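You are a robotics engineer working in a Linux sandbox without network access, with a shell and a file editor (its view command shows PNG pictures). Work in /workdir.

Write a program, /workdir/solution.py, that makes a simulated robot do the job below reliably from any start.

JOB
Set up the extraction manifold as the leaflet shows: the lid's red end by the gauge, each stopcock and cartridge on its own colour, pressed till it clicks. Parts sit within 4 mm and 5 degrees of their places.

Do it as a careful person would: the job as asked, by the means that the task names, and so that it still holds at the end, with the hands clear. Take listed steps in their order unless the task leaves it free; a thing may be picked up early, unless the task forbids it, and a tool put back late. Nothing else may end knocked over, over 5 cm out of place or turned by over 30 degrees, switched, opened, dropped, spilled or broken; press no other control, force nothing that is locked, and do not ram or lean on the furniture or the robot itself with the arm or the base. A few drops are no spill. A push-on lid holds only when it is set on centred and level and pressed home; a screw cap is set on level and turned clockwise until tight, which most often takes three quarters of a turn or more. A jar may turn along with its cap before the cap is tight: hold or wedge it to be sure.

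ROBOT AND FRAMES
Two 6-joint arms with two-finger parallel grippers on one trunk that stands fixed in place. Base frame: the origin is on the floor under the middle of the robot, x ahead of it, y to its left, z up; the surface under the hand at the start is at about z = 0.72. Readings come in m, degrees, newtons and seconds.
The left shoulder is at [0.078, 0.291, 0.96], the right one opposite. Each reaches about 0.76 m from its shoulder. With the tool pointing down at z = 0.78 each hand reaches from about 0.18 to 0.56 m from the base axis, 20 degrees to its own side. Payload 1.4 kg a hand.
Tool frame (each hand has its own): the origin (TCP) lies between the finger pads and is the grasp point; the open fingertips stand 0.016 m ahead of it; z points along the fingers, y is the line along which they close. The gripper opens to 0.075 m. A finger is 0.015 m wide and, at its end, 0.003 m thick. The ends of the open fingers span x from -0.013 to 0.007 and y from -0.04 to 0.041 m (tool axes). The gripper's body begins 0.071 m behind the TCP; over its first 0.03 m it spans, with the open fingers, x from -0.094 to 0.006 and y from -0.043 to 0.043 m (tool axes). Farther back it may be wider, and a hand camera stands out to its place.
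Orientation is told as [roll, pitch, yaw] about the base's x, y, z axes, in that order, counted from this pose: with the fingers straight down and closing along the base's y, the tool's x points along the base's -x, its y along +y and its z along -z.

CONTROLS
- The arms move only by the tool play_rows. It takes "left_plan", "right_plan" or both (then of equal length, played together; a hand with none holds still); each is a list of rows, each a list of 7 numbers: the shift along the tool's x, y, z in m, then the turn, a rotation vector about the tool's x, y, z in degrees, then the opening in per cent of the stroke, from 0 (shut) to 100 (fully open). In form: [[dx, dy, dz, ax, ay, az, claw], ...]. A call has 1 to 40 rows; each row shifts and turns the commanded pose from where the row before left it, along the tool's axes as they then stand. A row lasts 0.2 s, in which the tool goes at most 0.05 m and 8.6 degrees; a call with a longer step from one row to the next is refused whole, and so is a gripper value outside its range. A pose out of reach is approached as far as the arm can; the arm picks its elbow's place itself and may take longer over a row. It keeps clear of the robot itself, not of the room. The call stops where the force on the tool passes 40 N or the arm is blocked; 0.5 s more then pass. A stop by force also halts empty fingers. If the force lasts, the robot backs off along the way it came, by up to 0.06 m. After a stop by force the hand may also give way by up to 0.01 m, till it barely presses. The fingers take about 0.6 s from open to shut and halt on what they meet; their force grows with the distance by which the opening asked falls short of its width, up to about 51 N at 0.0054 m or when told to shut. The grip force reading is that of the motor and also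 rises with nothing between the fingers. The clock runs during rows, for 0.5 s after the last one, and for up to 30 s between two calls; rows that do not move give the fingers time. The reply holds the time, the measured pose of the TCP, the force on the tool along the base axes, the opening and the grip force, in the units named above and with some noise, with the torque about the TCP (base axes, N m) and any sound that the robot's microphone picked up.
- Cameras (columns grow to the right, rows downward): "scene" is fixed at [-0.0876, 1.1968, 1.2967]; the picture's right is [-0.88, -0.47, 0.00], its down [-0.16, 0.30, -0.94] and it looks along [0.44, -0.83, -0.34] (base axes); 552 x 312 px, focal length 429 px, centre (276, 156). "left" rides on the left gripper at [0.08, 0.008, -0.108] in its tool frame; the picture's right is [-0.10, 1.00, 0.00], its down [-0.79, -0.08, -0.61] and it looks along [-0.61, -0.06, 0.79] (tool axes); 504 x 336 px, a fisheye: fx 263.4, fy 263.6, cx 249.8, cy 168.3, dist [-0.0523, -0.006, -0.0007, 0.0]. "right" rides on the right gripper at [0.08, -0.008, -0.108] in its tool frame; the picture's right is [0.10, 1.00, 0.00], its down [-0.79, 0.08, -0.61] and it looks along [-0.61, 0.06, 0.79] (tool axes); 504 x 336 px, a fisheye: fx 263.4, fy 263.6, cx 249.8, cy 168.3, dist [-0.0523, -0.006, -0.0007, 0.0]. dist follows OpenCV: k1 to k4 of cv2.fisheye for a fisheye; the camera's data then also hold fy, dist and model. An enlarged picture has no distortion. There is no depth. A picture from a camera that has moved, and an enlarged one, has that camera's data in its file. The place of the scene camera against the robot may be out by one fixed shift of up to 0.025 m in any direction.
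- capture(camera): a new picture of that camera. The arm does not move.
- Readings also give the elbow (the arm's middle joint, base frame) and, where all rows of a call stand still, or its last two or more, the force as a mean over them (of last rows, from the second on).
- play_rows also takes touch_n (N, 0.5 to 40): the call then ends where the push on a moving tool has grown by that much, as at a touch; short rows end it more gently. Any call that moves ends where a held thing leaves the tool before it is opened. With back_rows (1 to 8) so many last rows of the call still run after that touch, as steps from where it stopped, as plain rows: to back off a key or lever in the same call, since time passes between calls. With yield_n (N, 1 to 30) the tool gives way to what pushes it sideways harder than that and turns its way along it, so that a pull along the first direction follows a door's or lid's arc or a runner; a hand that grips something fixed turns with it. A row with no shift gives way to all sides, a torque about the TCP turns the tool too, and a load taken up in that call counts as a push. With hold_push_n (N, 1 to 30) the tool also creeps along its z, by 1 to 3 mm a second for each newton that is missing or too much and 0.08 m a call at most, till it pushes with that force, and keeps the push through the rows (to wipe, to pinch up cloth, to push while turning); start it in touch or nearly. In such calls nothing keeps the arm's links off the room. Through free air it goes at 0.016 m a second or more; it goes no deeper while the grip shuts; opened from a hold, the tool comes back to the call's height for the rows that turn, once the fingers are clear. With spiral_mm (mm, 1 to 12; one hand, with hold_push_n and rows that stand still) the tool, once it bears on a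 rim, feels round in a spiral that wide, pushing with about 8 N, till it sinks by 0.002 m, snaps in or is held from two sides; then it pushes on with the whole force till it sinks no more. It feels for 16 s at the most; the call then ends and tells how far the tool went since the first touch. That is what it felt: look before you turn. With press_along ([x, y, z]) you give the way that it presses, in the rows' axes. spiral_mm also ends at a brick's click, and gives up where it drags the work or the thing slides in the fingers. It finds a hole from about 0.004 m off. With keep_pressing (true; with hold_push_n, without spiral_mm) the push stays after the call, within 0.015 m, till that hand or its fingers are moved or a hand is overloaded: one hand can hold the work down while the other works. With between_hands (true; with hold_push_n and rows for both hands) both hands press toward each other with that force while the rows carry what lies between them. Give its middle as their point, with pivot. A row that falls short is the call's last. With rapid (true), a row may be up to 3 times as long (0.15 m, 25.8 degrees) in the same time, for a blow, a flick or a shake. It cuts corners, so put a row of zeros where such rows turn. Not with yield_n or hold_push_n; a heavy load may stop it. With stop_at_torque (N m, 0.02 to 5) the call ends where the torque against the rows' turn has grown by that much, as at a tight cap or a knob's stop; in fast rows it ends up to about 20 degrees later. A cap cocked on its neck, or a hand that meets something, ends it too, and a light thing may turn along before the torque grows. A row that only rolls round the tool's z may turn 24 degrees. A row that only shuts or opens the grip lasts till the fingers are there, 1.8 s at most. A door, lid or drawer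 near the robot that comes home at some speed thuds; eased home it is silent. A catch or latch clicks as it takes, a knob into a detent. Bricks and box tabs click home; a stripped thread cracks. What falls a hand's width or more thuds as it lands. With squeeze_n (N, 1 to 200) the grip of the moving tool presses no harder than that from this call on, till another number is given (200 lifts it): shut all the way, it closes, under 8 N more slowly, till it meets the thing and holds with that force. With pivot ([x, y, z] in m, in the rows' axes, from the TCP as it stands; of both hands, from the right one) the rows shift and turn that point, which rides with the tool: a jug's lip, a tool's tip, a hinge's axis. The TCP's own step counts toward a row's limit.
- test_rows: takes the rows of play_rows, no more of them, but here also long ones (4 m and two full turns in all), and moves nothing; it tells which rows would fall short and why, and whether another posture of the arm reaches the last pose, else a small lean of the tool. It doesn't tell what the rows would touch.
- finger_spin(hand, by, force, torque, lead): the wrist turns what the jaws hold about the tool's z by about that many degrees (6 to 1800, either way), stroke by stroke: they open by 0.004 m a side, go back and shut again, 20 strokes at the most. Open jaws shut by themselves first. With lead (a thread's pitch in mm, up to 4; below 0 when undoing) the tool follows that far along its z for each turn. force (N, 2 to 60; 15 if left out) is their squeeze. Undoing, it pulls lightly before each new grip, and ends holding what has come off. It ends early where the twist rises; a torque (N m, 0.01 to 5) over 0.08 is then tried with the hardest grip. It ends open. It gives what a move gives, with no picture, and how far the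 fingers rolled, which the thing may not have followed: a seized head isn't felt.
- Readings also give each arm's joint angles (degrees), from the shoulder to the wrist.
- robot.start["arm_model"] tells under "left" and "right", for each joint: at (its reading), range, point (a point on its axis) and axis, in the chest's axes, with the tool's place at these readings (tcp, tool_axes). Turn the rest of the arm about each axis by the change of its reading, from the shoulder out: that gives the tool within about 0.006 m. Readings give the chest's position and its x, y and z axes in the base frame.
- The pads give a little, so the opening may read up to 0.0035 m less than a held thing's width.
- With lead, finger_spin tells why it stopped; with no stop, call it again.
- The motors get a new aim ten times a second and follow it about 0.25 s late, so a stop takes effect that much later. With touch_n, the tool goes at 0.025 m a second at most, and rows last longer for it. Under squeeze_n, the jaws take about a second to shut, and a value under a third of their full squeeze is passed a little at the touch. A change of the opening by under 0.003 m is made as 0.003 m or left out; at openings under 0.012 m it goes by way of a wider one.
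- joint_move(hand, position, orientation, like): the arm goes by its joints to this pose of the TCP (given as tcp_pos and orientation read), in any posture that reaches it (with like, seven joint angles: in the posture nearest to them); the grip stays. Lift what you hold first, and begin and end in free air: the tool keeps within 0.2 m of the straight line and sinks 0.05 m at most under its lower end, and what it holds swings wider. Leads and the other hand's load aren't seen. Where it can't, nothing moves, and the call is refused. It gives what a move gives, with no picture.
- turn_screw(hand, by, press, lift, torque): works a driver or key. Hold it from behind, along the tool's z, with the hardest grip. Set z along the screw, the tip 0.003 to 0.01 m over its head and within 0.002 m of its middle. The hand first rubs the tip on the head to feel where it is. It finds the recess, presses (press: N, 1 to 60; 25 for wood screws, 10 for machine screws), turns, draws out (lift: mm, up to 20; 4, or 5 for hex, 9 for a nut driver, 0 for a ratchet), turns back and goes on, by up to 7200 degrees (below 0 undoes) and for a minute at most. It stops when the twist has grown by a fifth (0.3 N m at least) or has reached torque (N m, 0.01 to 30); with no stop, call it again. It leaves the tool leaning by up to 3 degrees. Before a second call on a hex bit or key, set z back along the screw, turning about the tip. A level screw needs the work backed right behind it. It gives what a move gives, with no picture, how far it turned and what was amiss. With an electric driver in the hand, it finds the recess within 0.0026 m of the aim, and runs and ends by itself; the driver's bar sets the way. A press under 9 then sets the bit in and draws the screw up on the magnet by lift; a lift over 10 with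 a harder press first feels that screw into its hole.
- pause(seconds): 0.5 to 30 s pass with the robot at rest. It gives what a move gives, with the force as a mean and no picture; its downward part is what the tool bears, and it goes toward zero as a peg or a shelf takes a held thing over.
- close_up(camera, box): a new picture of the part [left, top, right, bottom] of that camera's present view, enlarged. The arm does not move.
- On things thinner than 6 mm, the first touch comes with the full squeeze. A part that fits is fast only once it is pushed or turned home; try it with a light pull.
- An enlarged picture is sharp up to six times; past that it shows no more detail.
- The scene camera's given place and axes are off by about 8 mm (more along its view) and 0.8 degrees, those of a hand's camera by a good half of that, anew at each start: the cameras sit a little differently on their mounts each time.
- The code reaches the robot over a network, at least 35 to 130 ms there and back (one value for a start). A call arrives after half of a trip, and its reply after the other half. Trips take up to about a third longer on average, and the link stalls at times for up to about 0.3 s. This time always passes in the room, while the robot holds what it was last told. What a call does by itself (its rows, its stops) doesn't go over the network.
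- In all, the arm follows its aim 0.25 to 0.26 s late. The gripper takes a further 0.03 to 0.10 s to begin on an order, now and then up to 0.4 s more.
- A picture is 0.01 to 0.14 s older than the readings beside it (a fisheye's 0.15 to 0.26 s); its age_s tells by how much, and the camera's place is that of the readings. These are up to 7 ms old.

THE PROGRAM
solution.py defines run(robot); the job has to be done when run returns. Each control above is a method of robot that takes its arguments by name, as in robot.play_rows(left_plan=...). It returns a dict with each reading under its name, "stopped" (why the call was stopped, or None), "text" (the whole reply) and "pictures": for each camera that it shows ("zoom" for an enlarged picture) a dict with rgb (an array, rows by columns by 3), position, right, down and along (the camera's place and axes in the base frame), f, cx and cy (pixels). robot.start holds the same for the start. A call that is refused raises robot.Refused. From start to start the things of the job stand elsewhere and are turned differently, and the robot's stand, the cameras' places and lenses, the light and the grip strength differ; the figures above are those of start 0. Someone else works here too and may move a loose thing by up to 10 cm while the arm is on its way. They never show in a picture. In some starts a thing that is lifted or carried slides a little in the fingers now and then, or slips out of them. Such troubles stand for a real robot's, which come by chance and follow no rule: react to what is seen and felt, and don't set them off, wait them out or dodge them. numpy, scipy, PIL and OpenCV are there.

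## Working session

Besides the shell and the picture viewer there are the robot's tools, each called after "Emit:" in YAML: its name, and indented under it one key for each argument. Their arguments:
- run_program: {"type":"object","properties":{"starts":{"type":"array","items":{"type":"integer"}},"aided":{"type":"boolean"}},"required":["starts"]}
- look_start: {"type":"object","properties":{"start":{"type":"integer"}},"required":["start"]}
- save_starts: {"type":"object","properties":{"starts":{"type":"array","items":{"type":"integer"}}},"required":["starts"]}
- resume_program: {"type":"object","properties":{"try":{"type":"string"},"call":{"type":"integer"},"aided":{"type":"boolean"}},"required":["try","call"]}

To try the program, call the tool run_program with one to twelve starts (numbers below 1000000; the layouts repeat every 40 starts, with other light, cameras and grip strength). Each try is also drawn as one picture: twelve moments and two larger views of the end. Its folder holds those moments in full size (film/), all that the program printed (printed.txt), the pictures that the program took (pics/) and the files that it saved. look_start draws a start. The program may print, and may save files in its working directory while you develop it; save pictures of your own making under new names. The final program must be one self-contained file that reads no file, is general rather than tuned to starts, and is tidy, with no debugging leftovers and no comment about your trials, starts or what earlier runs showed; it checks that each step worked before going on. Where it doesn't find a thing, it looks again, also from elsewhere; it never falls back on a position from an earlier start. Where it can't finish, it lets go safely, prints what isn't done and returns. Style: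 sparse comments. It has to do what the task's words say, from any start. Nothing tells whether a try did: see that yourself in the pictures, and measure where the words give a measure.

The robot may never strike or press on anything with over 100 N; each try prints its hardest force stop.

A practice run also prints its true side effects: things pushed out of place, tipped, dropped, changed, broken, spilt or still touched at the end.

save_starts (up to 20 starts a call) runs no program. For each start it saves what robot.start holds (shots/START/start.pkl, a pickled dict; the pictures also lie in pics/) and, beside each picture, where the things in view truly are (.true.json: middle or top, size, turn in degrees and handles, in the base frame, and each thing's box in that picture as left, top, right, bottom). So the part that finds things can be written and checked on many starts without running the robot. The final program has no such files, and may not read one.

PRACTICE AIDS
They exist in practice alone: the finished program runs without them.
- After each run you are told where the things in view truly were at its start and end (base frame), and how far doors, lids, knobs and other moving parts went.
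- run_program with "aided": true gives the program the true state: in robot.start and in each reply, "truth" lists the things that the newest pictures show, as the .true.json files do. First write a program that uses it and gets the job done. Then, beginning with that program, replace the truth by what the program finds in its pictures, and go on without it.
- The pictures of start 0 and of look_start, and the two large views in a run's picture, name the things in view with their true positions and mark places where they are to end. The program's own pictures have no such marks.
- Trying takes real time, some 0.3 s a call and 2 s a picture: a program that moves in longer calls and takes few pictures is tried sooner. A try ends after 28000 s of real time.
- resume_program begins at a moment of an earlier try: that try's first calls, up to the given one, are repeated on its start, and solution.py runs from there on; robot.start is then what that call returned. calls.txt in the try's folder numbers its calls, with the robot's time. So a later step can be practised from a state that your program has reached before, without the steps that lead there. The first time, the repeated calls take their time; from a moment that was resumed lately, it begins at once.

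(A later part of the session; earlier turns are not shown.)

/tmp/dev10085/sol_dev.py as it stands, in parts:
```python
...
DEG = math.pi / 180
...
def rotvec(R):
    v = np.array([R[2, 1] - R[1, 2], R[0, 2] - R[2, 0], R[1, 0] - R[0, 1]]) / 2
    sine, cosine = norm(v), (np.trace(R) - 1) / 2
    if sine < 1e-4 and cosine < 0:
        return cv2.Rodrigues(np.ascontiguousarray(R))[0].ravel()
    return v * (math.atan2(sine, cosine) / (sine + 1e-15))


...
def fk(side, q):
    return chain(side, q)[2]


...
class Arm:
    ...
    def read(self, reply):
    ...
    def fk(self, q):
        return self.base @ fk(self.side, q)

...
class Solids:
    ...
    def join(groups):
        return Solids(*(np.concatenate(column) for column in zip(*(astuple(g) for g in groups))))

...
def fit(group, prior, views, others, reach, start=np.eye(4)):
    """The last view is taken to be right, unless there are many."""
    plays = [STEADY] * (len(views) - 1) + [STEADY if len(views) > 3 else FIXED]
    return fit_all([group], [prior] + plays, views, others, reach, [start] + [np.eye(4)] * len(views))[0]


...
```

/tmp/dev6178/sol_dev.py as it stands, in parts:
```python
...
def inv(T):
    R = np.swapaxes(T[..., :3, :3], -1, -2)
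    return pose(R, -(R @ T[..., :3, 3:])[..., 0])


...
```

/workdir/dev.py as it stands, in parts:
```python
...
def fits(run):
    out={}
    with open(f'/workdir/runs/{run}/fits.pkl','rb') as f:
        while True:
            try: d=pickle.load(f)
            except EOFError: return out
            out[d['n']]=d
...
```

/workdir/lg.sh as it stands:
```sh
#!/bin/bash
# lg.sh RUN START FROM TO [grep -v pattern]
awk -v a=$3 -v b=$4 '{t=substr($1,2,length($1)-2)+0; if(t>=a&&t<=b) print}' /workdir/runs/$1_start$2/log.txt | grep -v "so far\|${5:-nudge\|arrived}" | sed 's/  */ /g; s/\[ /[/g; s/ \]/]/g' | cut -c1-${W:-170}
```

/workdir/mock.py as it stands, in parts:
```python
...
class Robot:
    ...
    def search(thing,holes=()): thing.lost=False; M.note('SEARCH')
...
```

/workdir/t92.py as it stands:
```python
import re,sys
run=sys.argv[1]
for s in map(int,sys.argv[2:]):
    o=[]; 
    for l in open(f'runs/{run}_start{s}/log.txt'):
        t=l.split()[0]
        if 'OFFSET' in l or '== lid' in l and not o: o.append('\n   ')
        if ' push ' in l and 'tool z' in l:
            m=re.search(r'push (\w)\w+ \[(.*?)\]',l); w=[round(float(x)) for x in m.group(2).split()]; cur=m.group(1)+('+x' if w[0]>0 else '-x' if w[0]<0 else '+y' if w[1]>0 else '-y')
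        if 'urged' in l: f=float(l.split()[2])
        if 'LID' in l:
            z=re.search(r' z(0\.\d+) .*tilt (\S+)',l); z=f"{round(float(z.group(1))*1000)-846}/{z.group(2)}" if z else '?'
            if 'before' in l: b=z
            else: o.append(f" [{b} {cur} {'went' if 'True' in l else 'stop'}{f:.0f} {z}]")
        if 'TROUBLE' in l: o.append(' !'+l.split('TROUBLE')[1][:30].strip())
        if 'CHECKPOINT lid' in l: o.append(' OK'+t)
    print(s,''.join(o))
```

```bash
cd /workdir && python3 t92.py 021 1 2 6 8 9 12 13 14 16 17 18 19; python3 sm.py 021 13 14
```

```text
1 
    [4/2 l+x stop4 0/0] [0/0 l-y stop4 0/0] OK[248]
    [0/0 l+x stop4 0/0] [0/0 l+y stop4 0/0] OK[327]
    [4/5 l+x stop4 4/5] [4/5 l+y stop4 0/0] OK[403]
    [8/0 l+x stop4 4/5] [4/5 l-y stop4 0/0] OK[487]
2 
    [0/0 l-x stop4 0/0] [0/0 l+y stop4 0/0] OK[196]
    [8/0 l+x stop4 5/5] [5/5 l-y stop4 0/0] OK[275]
    [4/2 l-x stop4 0/0] [0/0 l+y stop4 0/0] OK[344]
    [0/0 l+x stop4 0/0] [0/0 l+y stop4 0/0] OK[417]
6 
    [8/0 r+x stop4 5/5] [5/5 l+y stop4 0/0] OK[264]
    [4/2 r+x stop4 0/0] [0/0 l+y stop4 0/0] OK[353]
    [4/5 r+x stop4 4/5] [4/5 l+y stop4 0/0] OK[442]
8 
    [0/0 r+x stop4 0/0] [0/0 r-y stop4 0/0] OK[234]
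    [4/2 r+x stop4 0/0] [0/0 l+y stop4 0/0] OK[328]
    [8/0 r+x stop4 5/5] [5/5 r+y stop4 0/0] OK[421]
9 
    [4/5 r-x stop4 4/5] [4/5 r-y stop4 0/0] OK[254]
    [8/0 r-x went2 8/0] [8/0 l+x stop4 5/5] [5/5 r-y stop6 0/0] OK[379]
    [8/0 l+x went2 8/0] [8/0 r-x stop4 5/5] [5/5 r-y stop6 0/0] OK[503]
12 
    [5/5 l+x stop4 5/5] [5/5 l-y stop4 0/0] OK[188]
    [8/0 l+x went2 8/0] [8/0 r-x stop4 5/5] [5/5 l-y stop6 0/0] OK[302]
    [4/2 r-x stop4 0/0] [0/0 l-y stop4 0/0] OK[390]
    [8/5 r-x stop4 4/5] [4/5 l-y stop4 0/0] OK[481]
13  !the tank is not where it was [5/5 r-x stop4 5/5] !the lid can't be pushed home !the lid is not where it was [ [5/5 r-x stop4 5/5] [5/5 l-y went4 0/0] [0/0 l+y stop6 0/0] [0/0 r-x stop6 0/0] OK[462]
14  !the carrier is not where it w [5/5 r+x stop4 5/5] [5/5 l+y stop4 0/0] OK[315]
   
16 
    [0/0 l-x stop4 0/0] [0/0 l-y stop4 0/0] OK[214]
    [8/0 l+x stop4 4/5] [4/5 l+y stop4 0/0] OK[297]
    [4/5 l-x stop4 4/5] [4/5 l+y stop4 0/0] OK[377]
    [4/2 l+x stop4 0/0] [0/0 l+y stop4 0/0] OK[457]
17  !the carrier is not where it w [5/5 l+x stop4 5/5] [5/5 l-y stop4 0/0] OK[221]
    [5/5 r-x stop4 5/5] [5/5 l-y stop4 0/0] OK[301]
    [5/5 r-x stop4 5/5] [5/5 l-y stop4 0/0] OK[385]
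    [5/5 r-x stop4 5/5] [5/5 l-y stop4 0/0] OK[470]
18 
    [0/0 l+x stop4 0/0] [0/0 l-y stop4 0/0] OK[223]
    [6/3 l+x stop4 4/5] [4/5 l+y stop4 0/0] OK[301]
    [8/0 l-x stop4 4/5] [4/5 l+y stop4 0/0] OK[389]
    [6/3 l-x stop4 0/0] [0/0 l+y stop4 0/0] OK[473]
19  !the carrier is not where it w [5/5 l+x stop4 5/5] [5/5 l+y stop4 0/0] OK[262]
    [4/2 l-x stop4 0/0] [0/0 l+y stop4 0/0] OK[449]
S13: |c02@39 l0^ r50^ [tank is not where it w]? r50^,,,,,*OK |l02@179 r30^ r50^ [can't be pushed home] r55^ [is not where it was]? r55^OK END@472 cpu31
S14: |c02@39 l-10 [is not where it was]? l55^ l30^,,,,,*OK |l02@142 [can't be reached] |l02@142 [can't be reached] |l42@142 [can't be reached]? r55^ l55^OK |l02@315 l50^ l50^ l50^ l50^ l50^ l50^ l50^ l50^ l50^ l50^ |l02@517 l50^ l50^ l50^ l50^ l50^ l50 !!    raise TimeoutError('limit') !!TimeoutError: limit END@622 cpu34
```

```bash
cd /workdir && ./lg.sh 021 14 314 420 | grep -Ev "travel|aimed|fit[0-9]+ (spot|hold)" | head -50; cat src/64_routes.py
```

```text
[315] fit26 lid lid q0.71 [1.5 0.12 -4.44] [0.38 4.94 -0.76]
[315] LID after False [1.18 2.95 0.12] [-2.34 0.71 -0.52] TRUE [9.84 9.17 67.] z0.846 yaw 180.0 tilt 0 tank [0.592, 0.119, 0.779] -91.0
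[315] CHECKPOINT lid call 199 cpu 22 wall 341
[315] OFFSET [-0. 0. 0.]
[315] == lid 0 2.2
[315] leg left 3.29 tilt 50 [9.55 1.19 35.63] w0.028 to tank [0.6 0.09 0.83]
[327] shut 0.0293 [0.85 0. -0.09] -0.1429
[330] seat 9.977 tank 45 0
[336] lowered [-1.8 0.89 -1.47]
[341] leg left 2.869 tilt 50 [9.55 1.19 35.63] w0.028 to tank [0.6 0.09 0.83]
[349] shut 0.0289 [0.19 -0. -0.12] 0.4163
[351] seat 9.417 tank 60 0
[356] lowered [-0.55 0.53 -1.6]
[360] leg left 2.84 tilt 50 [9.55 1.19 35.63] w0.028 to tank [0.6 0.09 0.83]
[369] shut 0.0289 [-0.06 -0. -0.7] -0.01608
[371] seat 9.385 tank 60 0
[376] lowered [-0.89 0.95 -1.31]
[380] leg left 2.842 tilt 50 [9.55 1.19 35.63] w0.028 to tank [0.6 0.09 0.83]
[388] shut 0.0289 [0.33 -0. 0.91] -0.1574
[390] seat 9.385 tank 60 0
[395] lowered [-1.81 0.13 -1.62]
[399] leg left 2.841 tilt 50 [9.55 1.19 35.63] w0.028 to tank [0.6 0.09 0.83]
[407] shut 0.0293 [-0.27 0. -1.01] 0.07786
[409] seat 9.386 tank 60 0
[414] lowered [-1.2 0.03 -1.87]
[418] leg left 2.842 tilt 50 [9.55 1.19 35.63] w0.028 to tank [0.6 0.09 0.83]
# ------------------------------------------------- routes from a thing's place to its goal

RELAY = 3.0
# Heights at which a fingertip catches behind the bar of a big thing.
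HOOKS = {"lid": (0.018, 0.025), "carrier": (0.055,)}
CHANCE = np.random.default_rng(1)


@dataclass
class Leg:
    """One pick and one put."""
    cost: float
    arm: Arm
    grasp: np.ndarray
    width: float
    station: Station


def squared(place):
    """A round part's pose without its turn about its axis, and that turn in steps."""
    R = frame_along(place[:3, 2], EX if place[2, 2] > 0.7 else EZ)
    return pose(R, place[:3, 3]), round(yaw_of(R.T @ place[:3, :3]) / (2 * math.pi) * TURNS)


def route(thing, goals, relays, arms, space, whim=0.0, limit=np.inf):
    """The first leg of the cheapest way to a goal; relays() gives places to set the thing down between.

    Whim adds that much chance to the costs, so that a grip that failed is not tried for ever.
    No pick may cost more than the limit, the grip's own cost apart."""
    kind, grips = thing.kind, grips_for(thing.kind)
    turns = len(grips.spins)
    here, roll = squared(thing.pose) if turns > 1 else (thing.pose, 0)
    own = grips.cost[:, None] + np.zeros(turns)
    if turns > 1:
        own += np.where(fouls(kind, grips.spins @ grips.pose[:, None], grips.width[:, None]), np.inf, 0)

    def afford(costs):
        return np.where(costs < limit + whim, costs, np.inf)

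    picks = np.array([visit_costs(arm, kind, grips, Station(None, here, thing.depth), space, 0.3) for arm in arms])
    picks = own + np.roll(afford(picks), -roll, 2) + whim * CHANCE.random(picks.shape)
    if not np.isfinite(picks).any():
        return None

    def table(station):
        return np.array([visit_costs(arm, kind, grips, station, space) for arm in arms])

    tables = [table(goal) for goal in goals]
    puts = [goal.cost + (t.min(-1, keepdims=True) + 0 * own.clip(0, 1) if goal.free_turn else t) for goal, t in zip(goals, tables)]
    stations = list(goals)
    if np.min(np.array(puts) + picks) > np.min(picks) + RELAY + 1:
        stops = [(s, t) for s in relays() for t in [table(s)] if np.isfinite(t).any()]
        shift = (np.arange(turns) + np.arange(turns)[:, None]) % turns
        for _ in range(2):
            onward = own + np.min(puts, 0)
            puts, stations = puts[:len(goals)], list(goals)
            for station, t in stops:
                # What it costs to get on from the relay, for each turn that the thing may be left in.
                rolled = t[..., shift]
                value = (afford(rolled) + onward[:, :, None]).min((0, 1, 3))
                if np.isfinite(value).any():
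                    puts.append(RELAY + station.cost + (rolled + value[:, None]).min(2))
                    stations.append(replace(station, cost=np.minimum(value - value.min(), 5)))
    total = np.array(puts) + picks
    s, a, g, f = np.unravel_index(total.argmin(), total.shape)
    if np.isfinite(total.min()):
        return Leg(total.min(), arms[a], grips.spins[f] @ grips.pose[g], grips.width[g], stations[s])
    return None


def free_spots(thing, space, count):
    """Places on the bench, well apart, where the thing could lie clear of everything."""
    spheres = load_spheres(thing, np.eye(4))
    grid = product(np.arange(0.29, 0.66, 0.025), np.arange(-0.35, 0.4, 0.025), np.arange(0, 360, 30) * DEG)
    if thing.kind in LYING:
        places = np.array([squared(laid(thing.kind, 0, *spot, 0, TABLE).pose)[0] for spot in grid])
    else:
        places = np.array([flat(x, y, TABLE, yaw) for x, y, yaw in grid])
    centres = spheres[:, :3] @ places[:, :3, :3].transpose(0, 2, 1) + places[:, None, :3, 3]
    room = space.room(centres, spheres[:, 3])
    middles = centres.mean(1)
    worth = np.where(room > 0.012, 6 * room - norm(middles[:, :2] - (0.35, 0)), -np.inf)
    spots = []
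    for _ in range(count):
        k = worth.argmax()
        if np.isfinite(worth[k]):
            spots.append(Station(None, places[k], 0, 30 * (0.035 - room[k])))
            alike = (places[:, :3, :3] * places[k, :3, :3]).sum((1, 2)) > 2.9
            worth[alike & (norm(middles - middles[k]) < 0.07)] = -np.inf
    return spots


def pusher(thing, spot, shift, heights, arms, space):
    """The arm that best pushes the thing at this spot, and its pose with the shut fingertips just behind it; or None."""
    azimuth, tilt, roll, behind, height = np.array(list(product(
        np.arange(0, 360, 30) * DEG, np.arange(0, 61, 15) * DEG, np.arange(0, 360, 30) * DEG,
        (0.016, 0.022, 0.029, 0.037, 0.048), heights))).T
    R = turn(2, azimuth) @ turn(1, -tilt) @ turn(2, roll) @ DOWN
    tips = spot - behind[:, None] * unit(shift) - R @ TIP_CORNERS.mean(0)
    tips[:, 2] = (thing.at()[2] if thing.kind in HOOKS else thing.corners[:, 2].min()) + height - (R[:, 2] @ TIP_CORNERS.T).min(1)
    starts, costs = pose(R, tips), tilt + 40 * behind + 50 * height + np.maximum(-R[:, :, 2] @ unit(shift), 0)
    least, chosen = np.inf, None
    for arm in arms:
        q, slack = reachable(arm, np.array([shifted(starts, step) for step in (0 * EZ, shift, 0.025 * EZ)]))
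        fit = np.flatnonzero((slack.min(0) > 0) & (np.ptp(q, axis=0).max(1) < 0.7))
        if len(fit):
            first, last = (arm_spheres(arm, postures[fit], 0) for postures in q[:2])
            clear = np.minimum(np.minimum(space.clearance(*first), space.clearance(*last)), headroom(*first) + 0.004)
            cost = costs[fit] + 2 * np.exp(-clear / 0.003) + 2 * np.exp(-slack.min(0)[fit] / (6 * DEG))
            cost[(clear < 0) | (Space([thing.hull]).clearance(*first) < 0.002)] = np.inf
            if cost.min() < least:
                least, chosen = cost.min(), (arm, starts[fit[cost.argmin()]])
    return chosen


def plan_shove(thing, arms, space):
    """Which arm shoves the thing to more room or within reach: its first pose, the way and the length."""
    spheres, big = load_spheres(thing, inv(thing.pose)), thing.kind in HOOKS
    ways = [way for way in RING if not big or abs(way @ thing.pose[:3, 1]) > 0.85]
    shifts = np.array([length * way for way in ways for length in (0, 0.015, 0.03, 0.045, 0.06)]).reshape(-1, 5, 3)
    room = space.room(spheres[:, :3] + shifts.reshape(-1, 1, 3), spheres[:, 3]).reshape(-1, 5)
    far = np.min([abs(norm(thing.centre + shifts - shoulder(arm.side)) - 0.45) for arm in arms], 0)
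    worth = (0.5 if big else 6) * room - far + 0.01 * CHANCE.random(room.shape)
    worth[np.minimum.accumulate(room, 1) < np.minimum(room[:, :1], 0.012) - 0.001] = -np.inf
    for i, k in np.argwhere(worth > worth[:, :1] + 0.012)[np.argsort(-worth[worth > worth[:, :1] + 0.012])][:30]:
        chosen = pusher(thing, thing.centre, shifts[i, k], HOOKS.get(thing.kind, [0.002]), arms, space)
        if chosen:
            return *chosen, ways[i], norm(shifts[i, k]) + 0.005
    raise Stuck(f"the {thing} can't be reached")
```

```bash
cd /workdir && ./lg.sh 021 13 179 462 | grep -Ev "travel|aimed|urged|watch" | head -90
```

```text
[179] fit14 sight carrier q0.97 1.01/93 0.99/93 [0.63 0.21 -0.62] [0.21 -0.08 -0.71]
[179] fit14 sight tank q0.54 0.52/293 0.67/75 [3.81 -4.9 0.87] [-0.44 0. -0.42]
[179] SEATED carrier [4.27 4.83 -1.49] [0.14 -0.64 -0.29]
[179] CHECKPOINT carrier call 114 cpu 16 wall 231
[179] == lid 0 2.2
[179] leg right 14.48 tilt 30 [7.02 -2.67 39.16] w0.028 to None [0.47 0.15 0.72]
[186] anchored right True [0.06 -0.52 0.36 -0.37 -0.01 -0.13]
[188] fit15 spot lid q0.84 [2.04 1.14 -0.89] [0.18 -0.19 0.]
[189] fit16 spot lid q0.81 0.83/284 0.81/321 [0.02 -1.36 -0.38] [0.01 -0.1 -0.1]
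[195] shut 0.0296 [-0.37 0. 0.45] -0.1081
[197] fit17 hold lid q0.76 [3.12 -2.59 -2.2] [-1.61 -8.62 1.12]
[197] seat 0.3974 None -90 0
[210] lowered [-1.01 -1.75 -2.27]
[214] leg right 5.539 tilt 50 [29.55 -1.77 37.16] w0.028 to tank [0.65 0.04 0.83]
[217] fit18 spot lid q0.78 [0.7 2.02 0.27] [0.48 -0.36 0.43]
[218] fit19 spot lid q0.68 0.81/281 0.60/366 [-0.46 -0.43 -0.5] [-0.02 -0.09 0.06]
[226] shut 0.0299 [-0.05 0. -0.05] 0.1737
[228] fit20 hold lid q0.41 [2.8 1.78 -3.63] [-7.85 -8.65 -1.86]
[228] seat 0.9582 tank 0 0
[236] fit21 sight lid q0.21 0.28/521 0.11/360 [-0.06 0.39 -0.43] [-0.23 0.07 0.03]
[236] fit21 sight tank q0.54 0.54/171 0.94/6 [0.96 -0.02 3.23] [0.53 0.76 -0.96]
[244] lowered [5.32 -1.01 14.08]
[248] fit22 lid lid q0.74 [4.16 -4.8 5.54] [-1.98 -5.94 -1.69]
[254] fit23 lid lid q0.74 [1.03 -0.24 3.39] [-0.2 -0.26 0.12]
[254] LID before [1.92 13.67 9.2] [6.57 0.18 -1.56] TRUE [11.36 24.35 72.] z0.851 yaw -2.0 tilt 5 tank [0.645, 0.052, 0.779] -110.0
[260] push right [-1. 0. -0.] tool z [-0.56 0.36 -0.75] x [-0.25 -0.93 -0.26] gap 7 [15.5 48.6 74.26 15.02 79.91 49.54]
[270] fit24 lid lid q0.73 [0.09 -0.08 -0.09] [0.07 0.14 -0.23]
[270] LID after False [1.96 13.74 9.1] [6.41 0.19 -1.79] TRUE [11.36 24.35 72.] z0.851 yaw -2.0 tilt 5 tank [0.645, 0.052, 0.779] -110.0
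[270] TROUBLE the lid can't be pushed home [0.66 0.03 0.85]
[272] leg right 4.477 tilt 55 [30.01 -1.01 34.83] w0.028 to tank [0.65 0.04 0.83]
[277] fit25 spot lid q0.75 [-0.39 0.75 -0.15] [0.12 -0. 0.19]
[279] fit26 spot lid q0.70 0.76/287 0.67/343 [0.22 0.03 0.31] [0.12 -0.04 -0.05]
[286] shut 0.0291 [0.38 0. 1.41] 0.006069
[288] fit27 hold lid q0.43 [0.5 0.23 -1.97] [-6.08 -4.74 -0.88]
[288] seat 2.044 tank 0 0
[290] anchored right True [-0.08 -2.11 -1.54 -4.16 -1.72 -0.05]
[292] fit28 sight lid q0.59 0.62/553 0.56/275 [-0.56 -2.96 -6.25] [-6.91 -0.15 0.08]
[292] fit28 sight tank q0.47 0.55/174 0.11/30 [-2.9 -0.72 -2.68] [0.2 1.06 2.27]
[292] seat 0.9 tank 0 0
[294] fit29 sight lid q0.62 0.63/588 0.60/275 [1.12 -0.56 -2.7] [-1.88 0.07 -0.62]
[294] fit29 sight tank q0.49 0.56/181 0.18/34 [1.72 -1.47 -1.81] [-0.02 0.36 0.49]
[299] lowered [3.16 2.17 13.6]
[303] fit30 lid lid q0.37 [-0.14 -1.31 11.19] [-3.23 -7.79 -0.75]
[303] TROUBLE the lid is not where it was [0.66 0.04 0.84]
[312] fit31 search lid q0.64 0.58/312 0.57/301 0.77/349 [0.5 -4.04 10.44] [-2.32 -7.53 -0.73]
[312] leg right 5.698 tilt 55 [30.01 -1.51 36.38] w0.028 to tank [0.66 0.04 0.83]
[317] fit32 spot lid q0.77 [-1.86 -0.29 -2.08] [0.21 -0.03 -0.05]
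[318] fit33 spot lid q0.68 0.78/299 0.60/349 [-0.55 0.36 0.09] [0.11 0.13 -0.01]
[325] shut 0.0296 [-0.06 0. -0.1] 0.05603
[328] fit34 hold lid q0.53 [3.54 -2.8 -4.35] [-10.51 -6.03 -1.8]
[328] seat 0.5648 tank 0 0
[338] fit35 sight lid q0.63 0.66/525 0.58/275 [-0.46 -0.45 -5.57] [-5.46 0.99 -1.91]
[338] fit35 sight tank q0.48 0.47/176 0.61/36 [-5.03 -3.02 0.13] [-0.12 0.33 -0.48]
[338] seat 0.1021 tank 0 0
[340] fit36 sight lid q0.63 0.67/546 0.56/284 [0.3 -0.5 0.11] [-0.42 -0.22 -0.22]
[340] fit36 sight tank q0.60 0.56/171 0.82/44 [4.09 2.85 3.] [0.37 -0.16 -0.28]
[349] lowered [1.87 -0.01 12.15]
[353] fit37 lid lid q0.49 [0.13 -2.33 5.41] [-1.76 -6.93 -0.74]
[360] fit38 lid lid q0.74 [1.04 -0.34 3.27] [-0.73 -0.65 -0.24]
[360] LID before [1.57 5.59 8.98] [7.97 0.11 -0.96] TRUE [10.93 16.75 72.] z0.851 yaw 0.0 tilt 5 tank [0.645, 0.052, 0.779] -110.0
[366] push right [-1. -0. 0.] tool z [-0.54 0.39 -0.75] x [-0.29 -0.92 -0.27] gap 6 [15.65 48.28 75.69 13.36 80.1 49.64]
[376] fit39 lid lid q0.76 [0.67 1.89 -0.7] [0.23 0.44 -0.04]
[376] LID after False [-0.46 5.51 8.26] [7.49 0.18 -1.] TRUE [9.65 17.35 72.] z0.851 yaw 0.0 tilt 5 tank [0.645, 0.052, 0.779] -110.0
[383] anchored left True [0.07 -0.65 0.94 -0.6 -0.09 0.24]
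[386] fit40 lid lid q0.70 [-1.28 1.37 1.42] [-0.35 -0.4 0.14]
[386] LID before [-1.29 3.94 9.63] [7.97 -0.02 -0.85] TRUE [9.65 17.35 72.] z0.851 yaw 0.0 tilt 5 tank [0.645, 0.052, 0.779] -110.0
[393] push left [-0. -1. 0.1] tool z [-0.29 0.76 -0.58] x [0.17 -0.55 -0.82] gap 6 [28.68 70.63 37.8 17.03 114.4 15.97]
[412] fit41 lid lid q0.51 [7.03 -3.61 -4.14] [1.85 5.27 -0.42]
[412] LID after True [-0.42 -5.56 5.] [2.39 -0.01 -1.26] TRUE [9.22 9.74 67.] z0.846 yaw 0.0 tilt 0 tank [0.645, 0.052, 0.779] -110.0
[419] fit42 lid lid q0.60 [1.22 -1.53 -1.34] [-0.23 -0.79 0.27]
[419] LID before [0.62 -3.63 3.75] [3.21 0.03 -1.] TRUE [9.22 9.74 67.] z0.846 yaw 0.0 tilt 0 tank [0.645, 0.052, 0.779] -110.0
[424] push left [0. 1. -0.01] tool z [0.12 0.69 -0.72] x [-0.98 0.18 -0.] gap 7 [27.1 48.35 80.58 7.3 87.17 -91.47]
[436] fit43 lid lid q0.74 [1.14 -1.01 0.88] [0.34 1.02 0.14]
[436] LID after False [1.22 -2.56 4.67] [2.13 0.01 -0.86] TRUE [9.48 11.96 67.] z0.846 yaw 0.0 tilt 0 tank [0.645, 0.052, 0.779] -110.0
[445] fit44 lid lid q0.76 [0.69 1.09 -1.14] [-0.16 -0.5 -0.21]
[445] LID before [-0.04 -2.07 3.56] [2.66 0.03 -1.07] TRUE [9.48 11.96 67.] z0.846 yaw 0.0 tilt 0 tank [0.645, 0.052, 0.779] -110.0
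[451] push right [-1. -0. 0.] tool z [-0.54 0.45 -0.71] x [-0.29 -0.89 -0.35] gap 6 [16.22 47.83 77.05 12.54 80.01 49.94]
[462] fit45 lid lid q0.76 [0.46 0.09 0.01] [0.02 -0.08 -0.26]
[462] LID after False [-0.28 -1.64 3.59] [2.73 0.08 -1.33] TRUE [9.48 11.96 67.] z0.846 yaw 0.0 tilt 0 tank [0.645, 0.052, 0.779] -110.0
[462] CHECKPOINT lid call 315 cpu 31 wall 517
```

```bash
cd /workdir && ./lg.sh 021 14 142 376 | grep -Ev "travel|aimed|urged|watch" | cut -c1-150 | head -70; sed -n 60,200p dev.py
```

```text
[142] fit12 sight carrier q0.83 1.00/99 0.78/243 [-0.63 2.08 0.35] [-0.27 -0.45 0.21]
[142] fit12 sight tank q0.56 0.46/215 0.85/84 [1.15 0.52 -0.06] [-0.06 0.74 -0.07]
[142] SEATED carrier [-1.41 -0.97 0.41] [1.2 -0.14 0.29]
[142] CHECKPOINT carrier call 98 cpu 15 wall 192
[142] == lid 0 2.2
[142] STUCK the lid can't be reached
[142] == lid 0 2.2
[142] STUCK the lid can't be reached
[142] == lid 4 2.86
[142] STUCK the lid can't be reached
[147] fit13 spot lid q0.67 [3.7 -0.13 -3.87] [-0. 0.03 0.27]
[157] shoved [-0.77 0.64 0.] 0.05 [-43.63 37.62 -3.72]
[176] fit14 search lid q0.70 0.85/352 0.67/337 0.56/316 [3.18 -1.69 3.72] [0.36 0.12 -0.01]
[176] leg right 10.4 tilt 55 [10.01 -0.51 33.09] w0.028 to tank [0.6 0.04 0.84]
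[185] fit15 spot lid q0.75 [7.74 -0.65 -5.86] [-0.04 -0.14 -0.14]
[187] fit16 spot lid q0.66 0.74/277 0.60/304 [1.37 -0.57 -0.16] [-0.06 -0.24 -0.]
[196] shut 0.0285 [-0.33 0. -1.4] -0.2875
[198] fit17 hold lid q0.43 [0.44 -0.52 -1.26] [-1.45 -3.08 -0.17]
[198] seat 0.2045 tank 105 0
[211] lowered [-2.53 2.88 1.91]
[215] leg left 4.417 tilt 55 [10.01 1.51 36.38] w0.028 to tank [0.6 0.09 0.83]
[222] fit18 spot lid q0.78 [-1.28 -3.2 0.22] [-0.19 -1.07 0.49]
[224] fit19 spot lid q0.73 0.79/287 0.69/333 [0.8 0.23 -1.33] [-0.47 -0.58 0.28]
[231] shut 0.0296 [1.08 -0. 0.67] -0.1397
[233] fit20 hold lid q0.39 [0.07 1.33 3.45] [6.63 0.23 -0.41]
[233] seat 0.5609 tank 0 0
[245] fit21 sight lid q0.35 0.47/512 0.14/280 [-0.03 0.35 -0.11] [0.06 0.76 -0.27]
[245] fit21 sight tank q0.61 0.63/117 [2.42 0.5 -1.15] [0.19 0.69 1.23]
[254] lowered [-1.56 -0.57 7.64]
[258] fit22 lid lid q0.70 [1.7 0.42 6.28] [-1.1 -6.86 0.14]
[267] fit23 lid lid q0.73 [3.52 1.95 -1.29] [0.28 -0.69 0.16]
[267] LID before [1.88 -5.49 5.25] [-7.57 0.51 0.35] TRUE [9.74 15.17 72.] z0.851 yaw 181.0 tilt 5 tank [0.592, 0.119, 0.779] -91.0
[274] push right [1. -0. -0.] tool z [0.37 -0.53 -0.76] x [0.1 0.84 -0.54] gap 7 [23.81 48.42 72.43 16.02 84.82 25.76]
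[285] fit24 lid lid q0.77 [0.61 -0.28 1.04] [-0.03 -0.49 -0.13]
[285] LID after False [1.63 -6.2 6.34] [-8.07 0.52 0.23] TRUE [9.74 15.17 72.] z0.851 yaw 181.0 tilt 5 tank [0.592, 0.119, 0.779] -91.0
[294] fit25 lid lid q0.76 [-2.12 -0.39 -1.33] [-0.32 0.79 0.04]
[294] LID before [1.04 -3.93 4.9] [-7.29 0.87 0.27] TRUE [9.74 15.17 72.] z0.851 yaw 181.0 tilt 5 tank [0.592, 0.119, 0.779] -91.0
[299] push left [0. 1. 0.09] tool z [-0.33 -0.56 -0.76] x [0.33 0.68 -0.65] gap 7 [17.83 51.77 64.4 21.28 81.14 -8.5]
[315] fit26 lid lid q0.71 [1.5 0.12 -4.44] [0.38 4.94 -0.76]
[315] LID after False [1.18 2.95 0.12] [-2.34 0.71 -0.52] TRUE [9.84 9.17 67.] z0.846 yaw 180.0 tilt 0 tank [0.592, 0.119, 0.779] -91.0
[315] CHECKPOINT lid call 199 cpu 22 wall 341
[315] OFFSET [-0. 0. 0.]
[315] == lid 0 2.2
[315] leg left 3.29 tilt 50 [9.55 1.19 35.63] w0.028 to tank [0.6 0.09 0.83]
[320] fit27 spot lid q0.83 [0.84 -0.55 0.39] [-0.06 0.1 -0.43]
[322] fit28 spot lid q0.76 0.83/251 0.72/344 [0.29 0.52 0.07] [0.04 0.07 0.04]
[327] shut 0.0293 [0.85 0. -0.09] -0.1429
[330] fit29 hold lid q0.46 [2.36 -0.83 -0.65] [-0.57 -7.89 0.54]
[330] seat 9.977 tank 45 0
[336] lowered [-1.8 0.89 -1.47]
[341] leg left 2.869 tilt 50 [9.55 1.19 35.63] w0.028 to tank [0.6 0.09 0.83]
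[342] fit30 spot lid q0.81 [0.32 0.25 -0.83] [0.07 0.14 0.58]
[344] fit31 spot lid q0.77 0.80/263 0.75/334 [0.85 -0.41 0.81] [-0.03 -0.11 -0.12]
[349] shut 0.0289 [0.19 -0. -0.12] 0.4163
[351] fit32 hold lid q0.61 [1.28 2.17 -1.54] [5.05 -5.34 0.16]
[351] seat 9.417 tank 60 0
[356] lowered [-0.55 0.53 -1.6]
[360] leg left 2.84 tilt 50 [9.55 1.19 35.63] w0.028 to tank [0.6 0.09 0.83]
[362] fit33 spot lid q0.80 [0.27 0.67 -1.08] [0.12 0.18 0.9]
[364] fit34 spot lid q0.77 0.81/258 0.75/341 [0.34 -0.51 0.59] [-0.08 -0.02 -0.1]
[369] shut 0.0289 [-0.06 -0. -0.7] -0.01608
[371] fit35 hold lid q0.59 [1.24 2.34 -1.31] [7.25 -4.32 0.3]
[371] seat 9.385 tank 60 0
[376] lowered [-0.89 0.95 -1.31]
    with open(f'/workdir/runs/{run}/fits.pkl','rb') as f:
        while True:
            try: d=pickle.load(f)
            except EOFError: return out
            out[d['n']]=d
def case(d):
    V=[]
    for w in d['views']:
        v=View.__new__(View); v.rgb=cv2.imdecode(w['png'],1); v.lens=Lens.__new__(Lens); v.lens.__dict__.update(w['lens'])
        a=v.arm=Arm.__new__(Arm); a.__dict__.update({k:w[k] for k in('side','mount','cast','base','offset')})
        v.__dict__.update({k:w[k] for k in('motor','way','gap','q','pose')}); v.other_arm=w.get('other_arm',(np.zeros((0,3)),np.zeros(0))); V.append(v)
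    mk=lambda t:Thing(**{k:x for k,x in t.items() if k in Thing.__dataclass_fields__})
    th=d['thing']
    return ([mk(t) for t in th] if isinstance(th,list) else mk(th)),V,[mk(t) for t in d['others']]
```

```bash
cd /workdir && cat > t96.py <<'E'
from dev import *
import re
for d in sorted(glob.glob('runs/021_start*')+glob.glob('runs/020_start*')):
    F=fits(d[5:]); L=open(d+'/log.txt').read().splitlines(); leg=None; o=[]
    for l in L:
        if ' leg ' in l: leg=l
        m=re.search(r'fit(\d+) hold lid',l)
        if m:
            f=F[int(m.group(1))]; a,b=f['thing'][0]['pose'],f['found'][0]['pose']; w=f['views'][0]
            tool=w['base']@fk(w['side'],w['q']); g=inv(a)@tool
            r=rotvec(a[:3,:3].T@b[:3,:3])/DEG
            o.append(f"{w['side'][0]} z{np.round(g[:3,2],1)} y{g[1,1]:+.0f} x{g[0,3]*1000:+.0f} -> {np.round(r).astype(int)} q{f['q'][0]:.2f}")
    print(d[5:],' | '.join(o[:3]))
E
python3 t96.py | sed 's/  */ /g'; cat src/36_models.py
```

```text
020_start0 r z[-0.8 0. -0.6] y-1 x+10 -> [0 0 0] q0.65 | l z[ 0.3 0. -0.9] y+1 x-6 -> [0 0 0] q0.78 | l z[ 0.3 0. -0.9] y+1 x-4 -> [0 0 0] q0.72
020_start12 r z[-0.8 0. -0.7] y-1 x+10 -> [0 0 0] q0.53 | l z[ 0.3 -0. -0.9] y+1 x-7 -> [1 0 0] q0.77 | l z[ 0.2 0.1 -1. ] y+1 x-5 -> [4 0 0] q0.77
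020_start13 r z[-0.6 0.2 -0.7] y-1 x-10 -> [9 1 0] q0.72 | r z[-0.8 0.1 -0.6] y-1 x+10 -> [ 5 0 -1] q0.48 | r z[-0.8 0.1 -0.6] y-1 x+10 -> [4 0 0] q0.58
020_start14 r z[-0.8 0.1 -0.6] y-1 x-11 -> [ 0 0 -1] q0.59 | l z[-0.8 -0.1 -0.6] y-1 x+9 -> [-7 0 -1] q0.46 | l z[-0.8 -0.1 -0.6] y-1 x+11 -> [-9 1 0] q0.44
020_start15 r z[-0.8 0.1 -0.6] y-1 x+9 -> [4 0 0] q0.52 | l z[-0. 0. -1.] y-1 x+2 -> [0 0 0] q0.78 | l z[ 0. 0. -1.] y-1 x+2 -> [0 0 0] q0.78
020_start17 r z[-0.8 0.1 -0.6] y-1 x+10 -> [1 0 0] q0.62 | l z[ 0.6 -0. -0.8] y+1 x-9 -> [0 0 0] q0.70 | l z[ 0.6 -0. -0.8] y+1 x-9 -> [0 0 1] q0.72
020_start19 r z[-0.8 0.1 -0.6] y-1 x+9 -> [4 0 0] q0.56 | l z[-0.5 -0.1 -0.9] y-1 x+8 -> [-2 0 0] q0.73 | l z[ 0. -0.1 -1. ] y+1 x-2 -> [-4 0 1] q0.78
020_start5 r z[ 0.8 0.2 -0.6] y+1 x-11 -> [6 0 0] q0.39 | l z[ 0.2 -0. -1. ] y+1 x-6 -> [-1 0 0] q0.75 | l z[ 0.2 -0. -1. ] y+1 x-4 -> [1 0 0] q0.73
020_start6 r z[-0.6 0.2 -0.8] y-1 x+8 -> [2 0 1] q0.72 | l z[-0.6 0. -0.8] y-1 x+8 -> [ 0 -1 0] q0.73 | l z[-0.3 -0.1 -0.9] y-1 x+6 -> [-2 0 0] q0.79
020_start7 r z[-0.7 0. -0.8] y-1 x+9 -> [0 0 0] q0.75 | l z[-0. -0. -1.] y+1 x-3 -> [0 0 0] q0.77 | l z[-0. 0. -1.] y+1 x-2 -> [-1 0 0] q0.78
020_start8 r z[ 0.8 -0.1 -0.6] y+1 x-9 -> [-4 0 0] q0.47 | l z[-0.8 -0.1 -0.6] y-1 x+11 -> [-3 0 0] q0.50
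020_start9 r z[-0.8 -0.1 -0.6] y-1 x+9 -> [-7 0 0] q0.66 | r z[-0.3 0.1 -0.9] y-1 x+5 -> [4 0 0] q0.71
021_start1 r z[-0.8 0.1 -0.6] y-1 x+10 -> [0 0 0] q0.18 | l z[ 0. -0. -1.] y-1 x+2 -> [0 0 0] q0.82 | l z[ 0. -0. -1.] y-1 x+2 -> [0 0 0] q0.82
021_start12 r z[-0.8 0. -0.6] y-1 x+9 -> [-1 0 1] q0.52 | l z[ 0.2 -0. -1. ] y+1 x-3 -> [0 0 0] q0.76 | l z[ 0.2 0. -1. ] y+1 x-3 -> [0 0 0] q0.77
021_start13 r z[-0.5 0.3 -0.8] y-1 x+8 -> [9 0 1] q0.76 | r z[-0.8 0.2 -0.6] y-1 x+30 -> [ 9 -8 -2] q0.41 | r z[-0.8 0.1 -0.6] y-1 x+31 -> [ 7 -4 0] q0.43
021_start14 r z[-0.8 0.1 -0.6] y-1 x+9 -> [3 0 0] q0.43 | l z[-0.8 -0.2 -0.5] y-1 x+10 -> [-7 1 0] q0.39 | l z[-0.8 -0.1 -0.6] y-1 x+9 -> [-8 0 1] q0.46
021_start16 l z[ 0.8 0.2 -0.5] y+1 x-30 -> [ 4 -2 0] q0.45 | l z[-0. 0. -1.] y-1 x+2 -> [0 0 0] q0.81 | l z[-0. 0. -1.] y-1 x+2 -> [0 0 0] q0.82
021_start17 r z[-0.8 0.1 -0.6] y-1 x+10 -> [2 0 0] q0.46 | l z[ 0.6 0. -0.8] y+1 x-10 -> [0 0 0] q0.72 | l z[ 0.6 -0. -0.8] y+1 x-9 -> [0 0 0] q0.71
021_start18 r z[-0.8 0.1 -0.6] y-1 x+31 -> [ 1 -6 -1] q0.35 | l z[-0. 0. -1.] y+1 x-1 -> [0 0 0] q0.78 | l z[-0. -0. -1.] y+1 x-2 -> [0 0 0] q0.76
021_start19 r z[-0.8 0.1 -0.6] y-1 x+8 -> [5 0 0] q0.57 | l z[-0.5 -0.1 -0.9] y-1 x+7 -> [-3 0 0] q0.73 | l z[-0.3 -0.1 -0.9] y-1 x+6 -> [-1 0 0] q0.74
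021_start2 r z[-0.6 -0.1 -0.8] y-1 x+8 -> [-3 0 0] q0.72 | l z[ 0. -0. -1.] y-1 x+1 -> [0 0 0] q0.83 | l z[ 0. -0. -1.] y-1 x+2 -> [0 0 0] q0.82
021_start6 r z[-0.6 0.2 -0.8] y-1 x+8 -> [2 0 0] q0.71 | l z[-0.6 -0. -0.8] y-1 x+8 -> [0 0 0] q0.71 | l z[-0.3 -0.1 -0.9] y-1 x+5 -> [ 0 0 -1] q0.79
021_start8 r z[ 0.5 0.2 -0.9] y+1 x-8 -> [3 0 0] q0.76 | r z[ 0.6 -0.2 -0.8] y+1 x-7 -> [-4 0 0] q0.74 | l z[-0.8 -0.1 -0.6] y-1 x+31 -> [0 0 0] q0.47
021_start9 r z[-0.2 -0.2 -1. ] y-1 x+4 -> [-8 0 0] q0.79 | r z[-0.3 0.1 -0.9] y-1 x+6 -> [3 0 1] q0.75 | r z[-0.5 0. -0.9] y-1 x+7 -> [0 0 0] q0.67
def row(pitch):
    return (np.arange(6) - 2.5) * pitch


def rack(height, hole):
    return Shape(box(GREY, 236, 44, 0, height), *(disc(DARK, hole, height, x) for x in row(40)))


def luer(paint):
    return tube(paint, 1.3, 0, 1.9, 2.35), tube(paint, 2.35, 1.9, 9)


# A part's z runs up from its tip. The gauge is at the tank's -x end, and so is the lid's red spot.
GAUGE = np.array([-97, -65, 39.5])
FITTINGS = stub(DARK, 18.8, 14, 1, GAUGE), stub(BRASS, 4.5, 20, 0, (-132, 0, 49))
SHAPES = {
    "tank": Shape(box(GLASS, 242.5, 99.5, 3, 115.5), *FITTINGS, stub(WHITE, 17.4, 0.4, 1, GAUGE - 7.2 * EY),
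                  *(tube(DARK, 7.8, 0, 3, x=x, y=y) for x in (-104.5, 104.5) for y in (-35, 35))),
    "carrier": Shape(box(WHITE, 228, 84, 0, 4), box(WHITE, 220, 32, 4, 12.5), box(WHITE, 220, 32, 55, 67),
                     *(box(WHITE, 7, 32, 12.5, 55, x) for x in (-106.5, 106.5)),
                     *(disc(UNKNOWN, 8.45, z, x) for x in row(35) for z in (12.5, 67))),
    "lid": Shape(box(WHITE, 232, 88, 0, 8.8), box(WHITE, 243.5, 99.6, 8.8, 15), box(WHITE, 216, 28, 15, 32),
                 *(disc(paint, radius, 32, x, layer) for colour, x in enumerate(row(35))
                   for paint, radius, layer in ((colour, 11, 1), (WHITE, 3.9, 2), (DARK, 2.3, 3)))),
    "vial rack": rack(32, 8.8), "stopcock rack": rack(18, 2.7), "cartridge rack": rack(32, 7.7),
    "vial": Shape(tube(GLOSS, 7.8, 0, 74), tube(WHITE, 7.8, 74, 82), tube(AMBER, 7.8, 82, 92),
                  disc(UNKNOWN, 7.82, 92), disc(DARK, 6.7, 92, layer=2)),
    "stopcock": Shape(*luer(OWN), tube(OWN, 6.47, 9, 41), disc(OWN, 3.7, 41),
                      stub(PALE, 4, 5.5, 1, (0, -6.75, 20)), box(PALE, 3.3, 2.4, 13.2, 26.7, y=-10.7)),
    "cartridge": Shape(*luer(WHITE), tube(WHITE, 4, 9, 12, 7.5), tube(WHITE, 7.5, 12, 35), tube(OWN, 7.5, 35, 63),
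                       tube(WHITE, 7.5, 63, 71), tube(WHITE, 10.5, 71, 73), disc(UNKNOWN, 5.9, 73)),
}
HULLS = {kind: shape.solids[~shape.solids.mark] for kind, shape in SHAPES.items()} | {
    "tank": Solids.join([*FITTINGS, *(box(GLASS, 244, 5, 0, 118, y=y) for y in (-47.5, 47.5)),
                         *(box(GLASS, 5, 100, 0, 118, x) for x in (-119.5, 119.5))]),
    "vial": tube(AMBER, 8, 0, 92),
    "stopcock": Solids.join([tube(OWN, 2.4, 0, 9), tube(OWN, 6.5, 9, 41), box(WHITE, 4, 6, 13, 27, y=-9)]),
    "cartridge": Solids.join([tube(WHITE, 2.4, 0, 9), tube(WHITE, 7.5, 10, 71), tube(WHITE, 10.5, 71, 73)]),
}
EXTENT = {kind: np.array(size) / 1000 for kind, size in {
    "tank": (244, 100, 118), "carrier": (228, 84, 67), "lid": (244, 100, 32),
    "vial rack": (236, 44, 32), "stopcock rack": (236, 44, 18), "cartridge rack": (236, 44, 32),
    "vial": (16, 16, 92), "stopcock": (13, 13, 41), "cartridge": (15, 15, 73)}.items()}
WEIGHT = {"carrier": 2.8, "lid": 4.2}
# The height of a part's tip in its rack.
SEAT = {"vial": 0.007, "stopcock": 0.009, "cartridge": 0.007}
SUNK = {kind: EXTENT[kind + " rack"][2] - seat for kind, seat in SEAT.items()}
# Of a part on its side: the middle of its colour, that point's height, and the slope of its axis.
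LYING = {"vial": (0.04, 0.008, 0), "stopcock": (0.025, 0.0065, 0), "cartridge": (0.049, 0.0094, 2.9 * DEG)}
```

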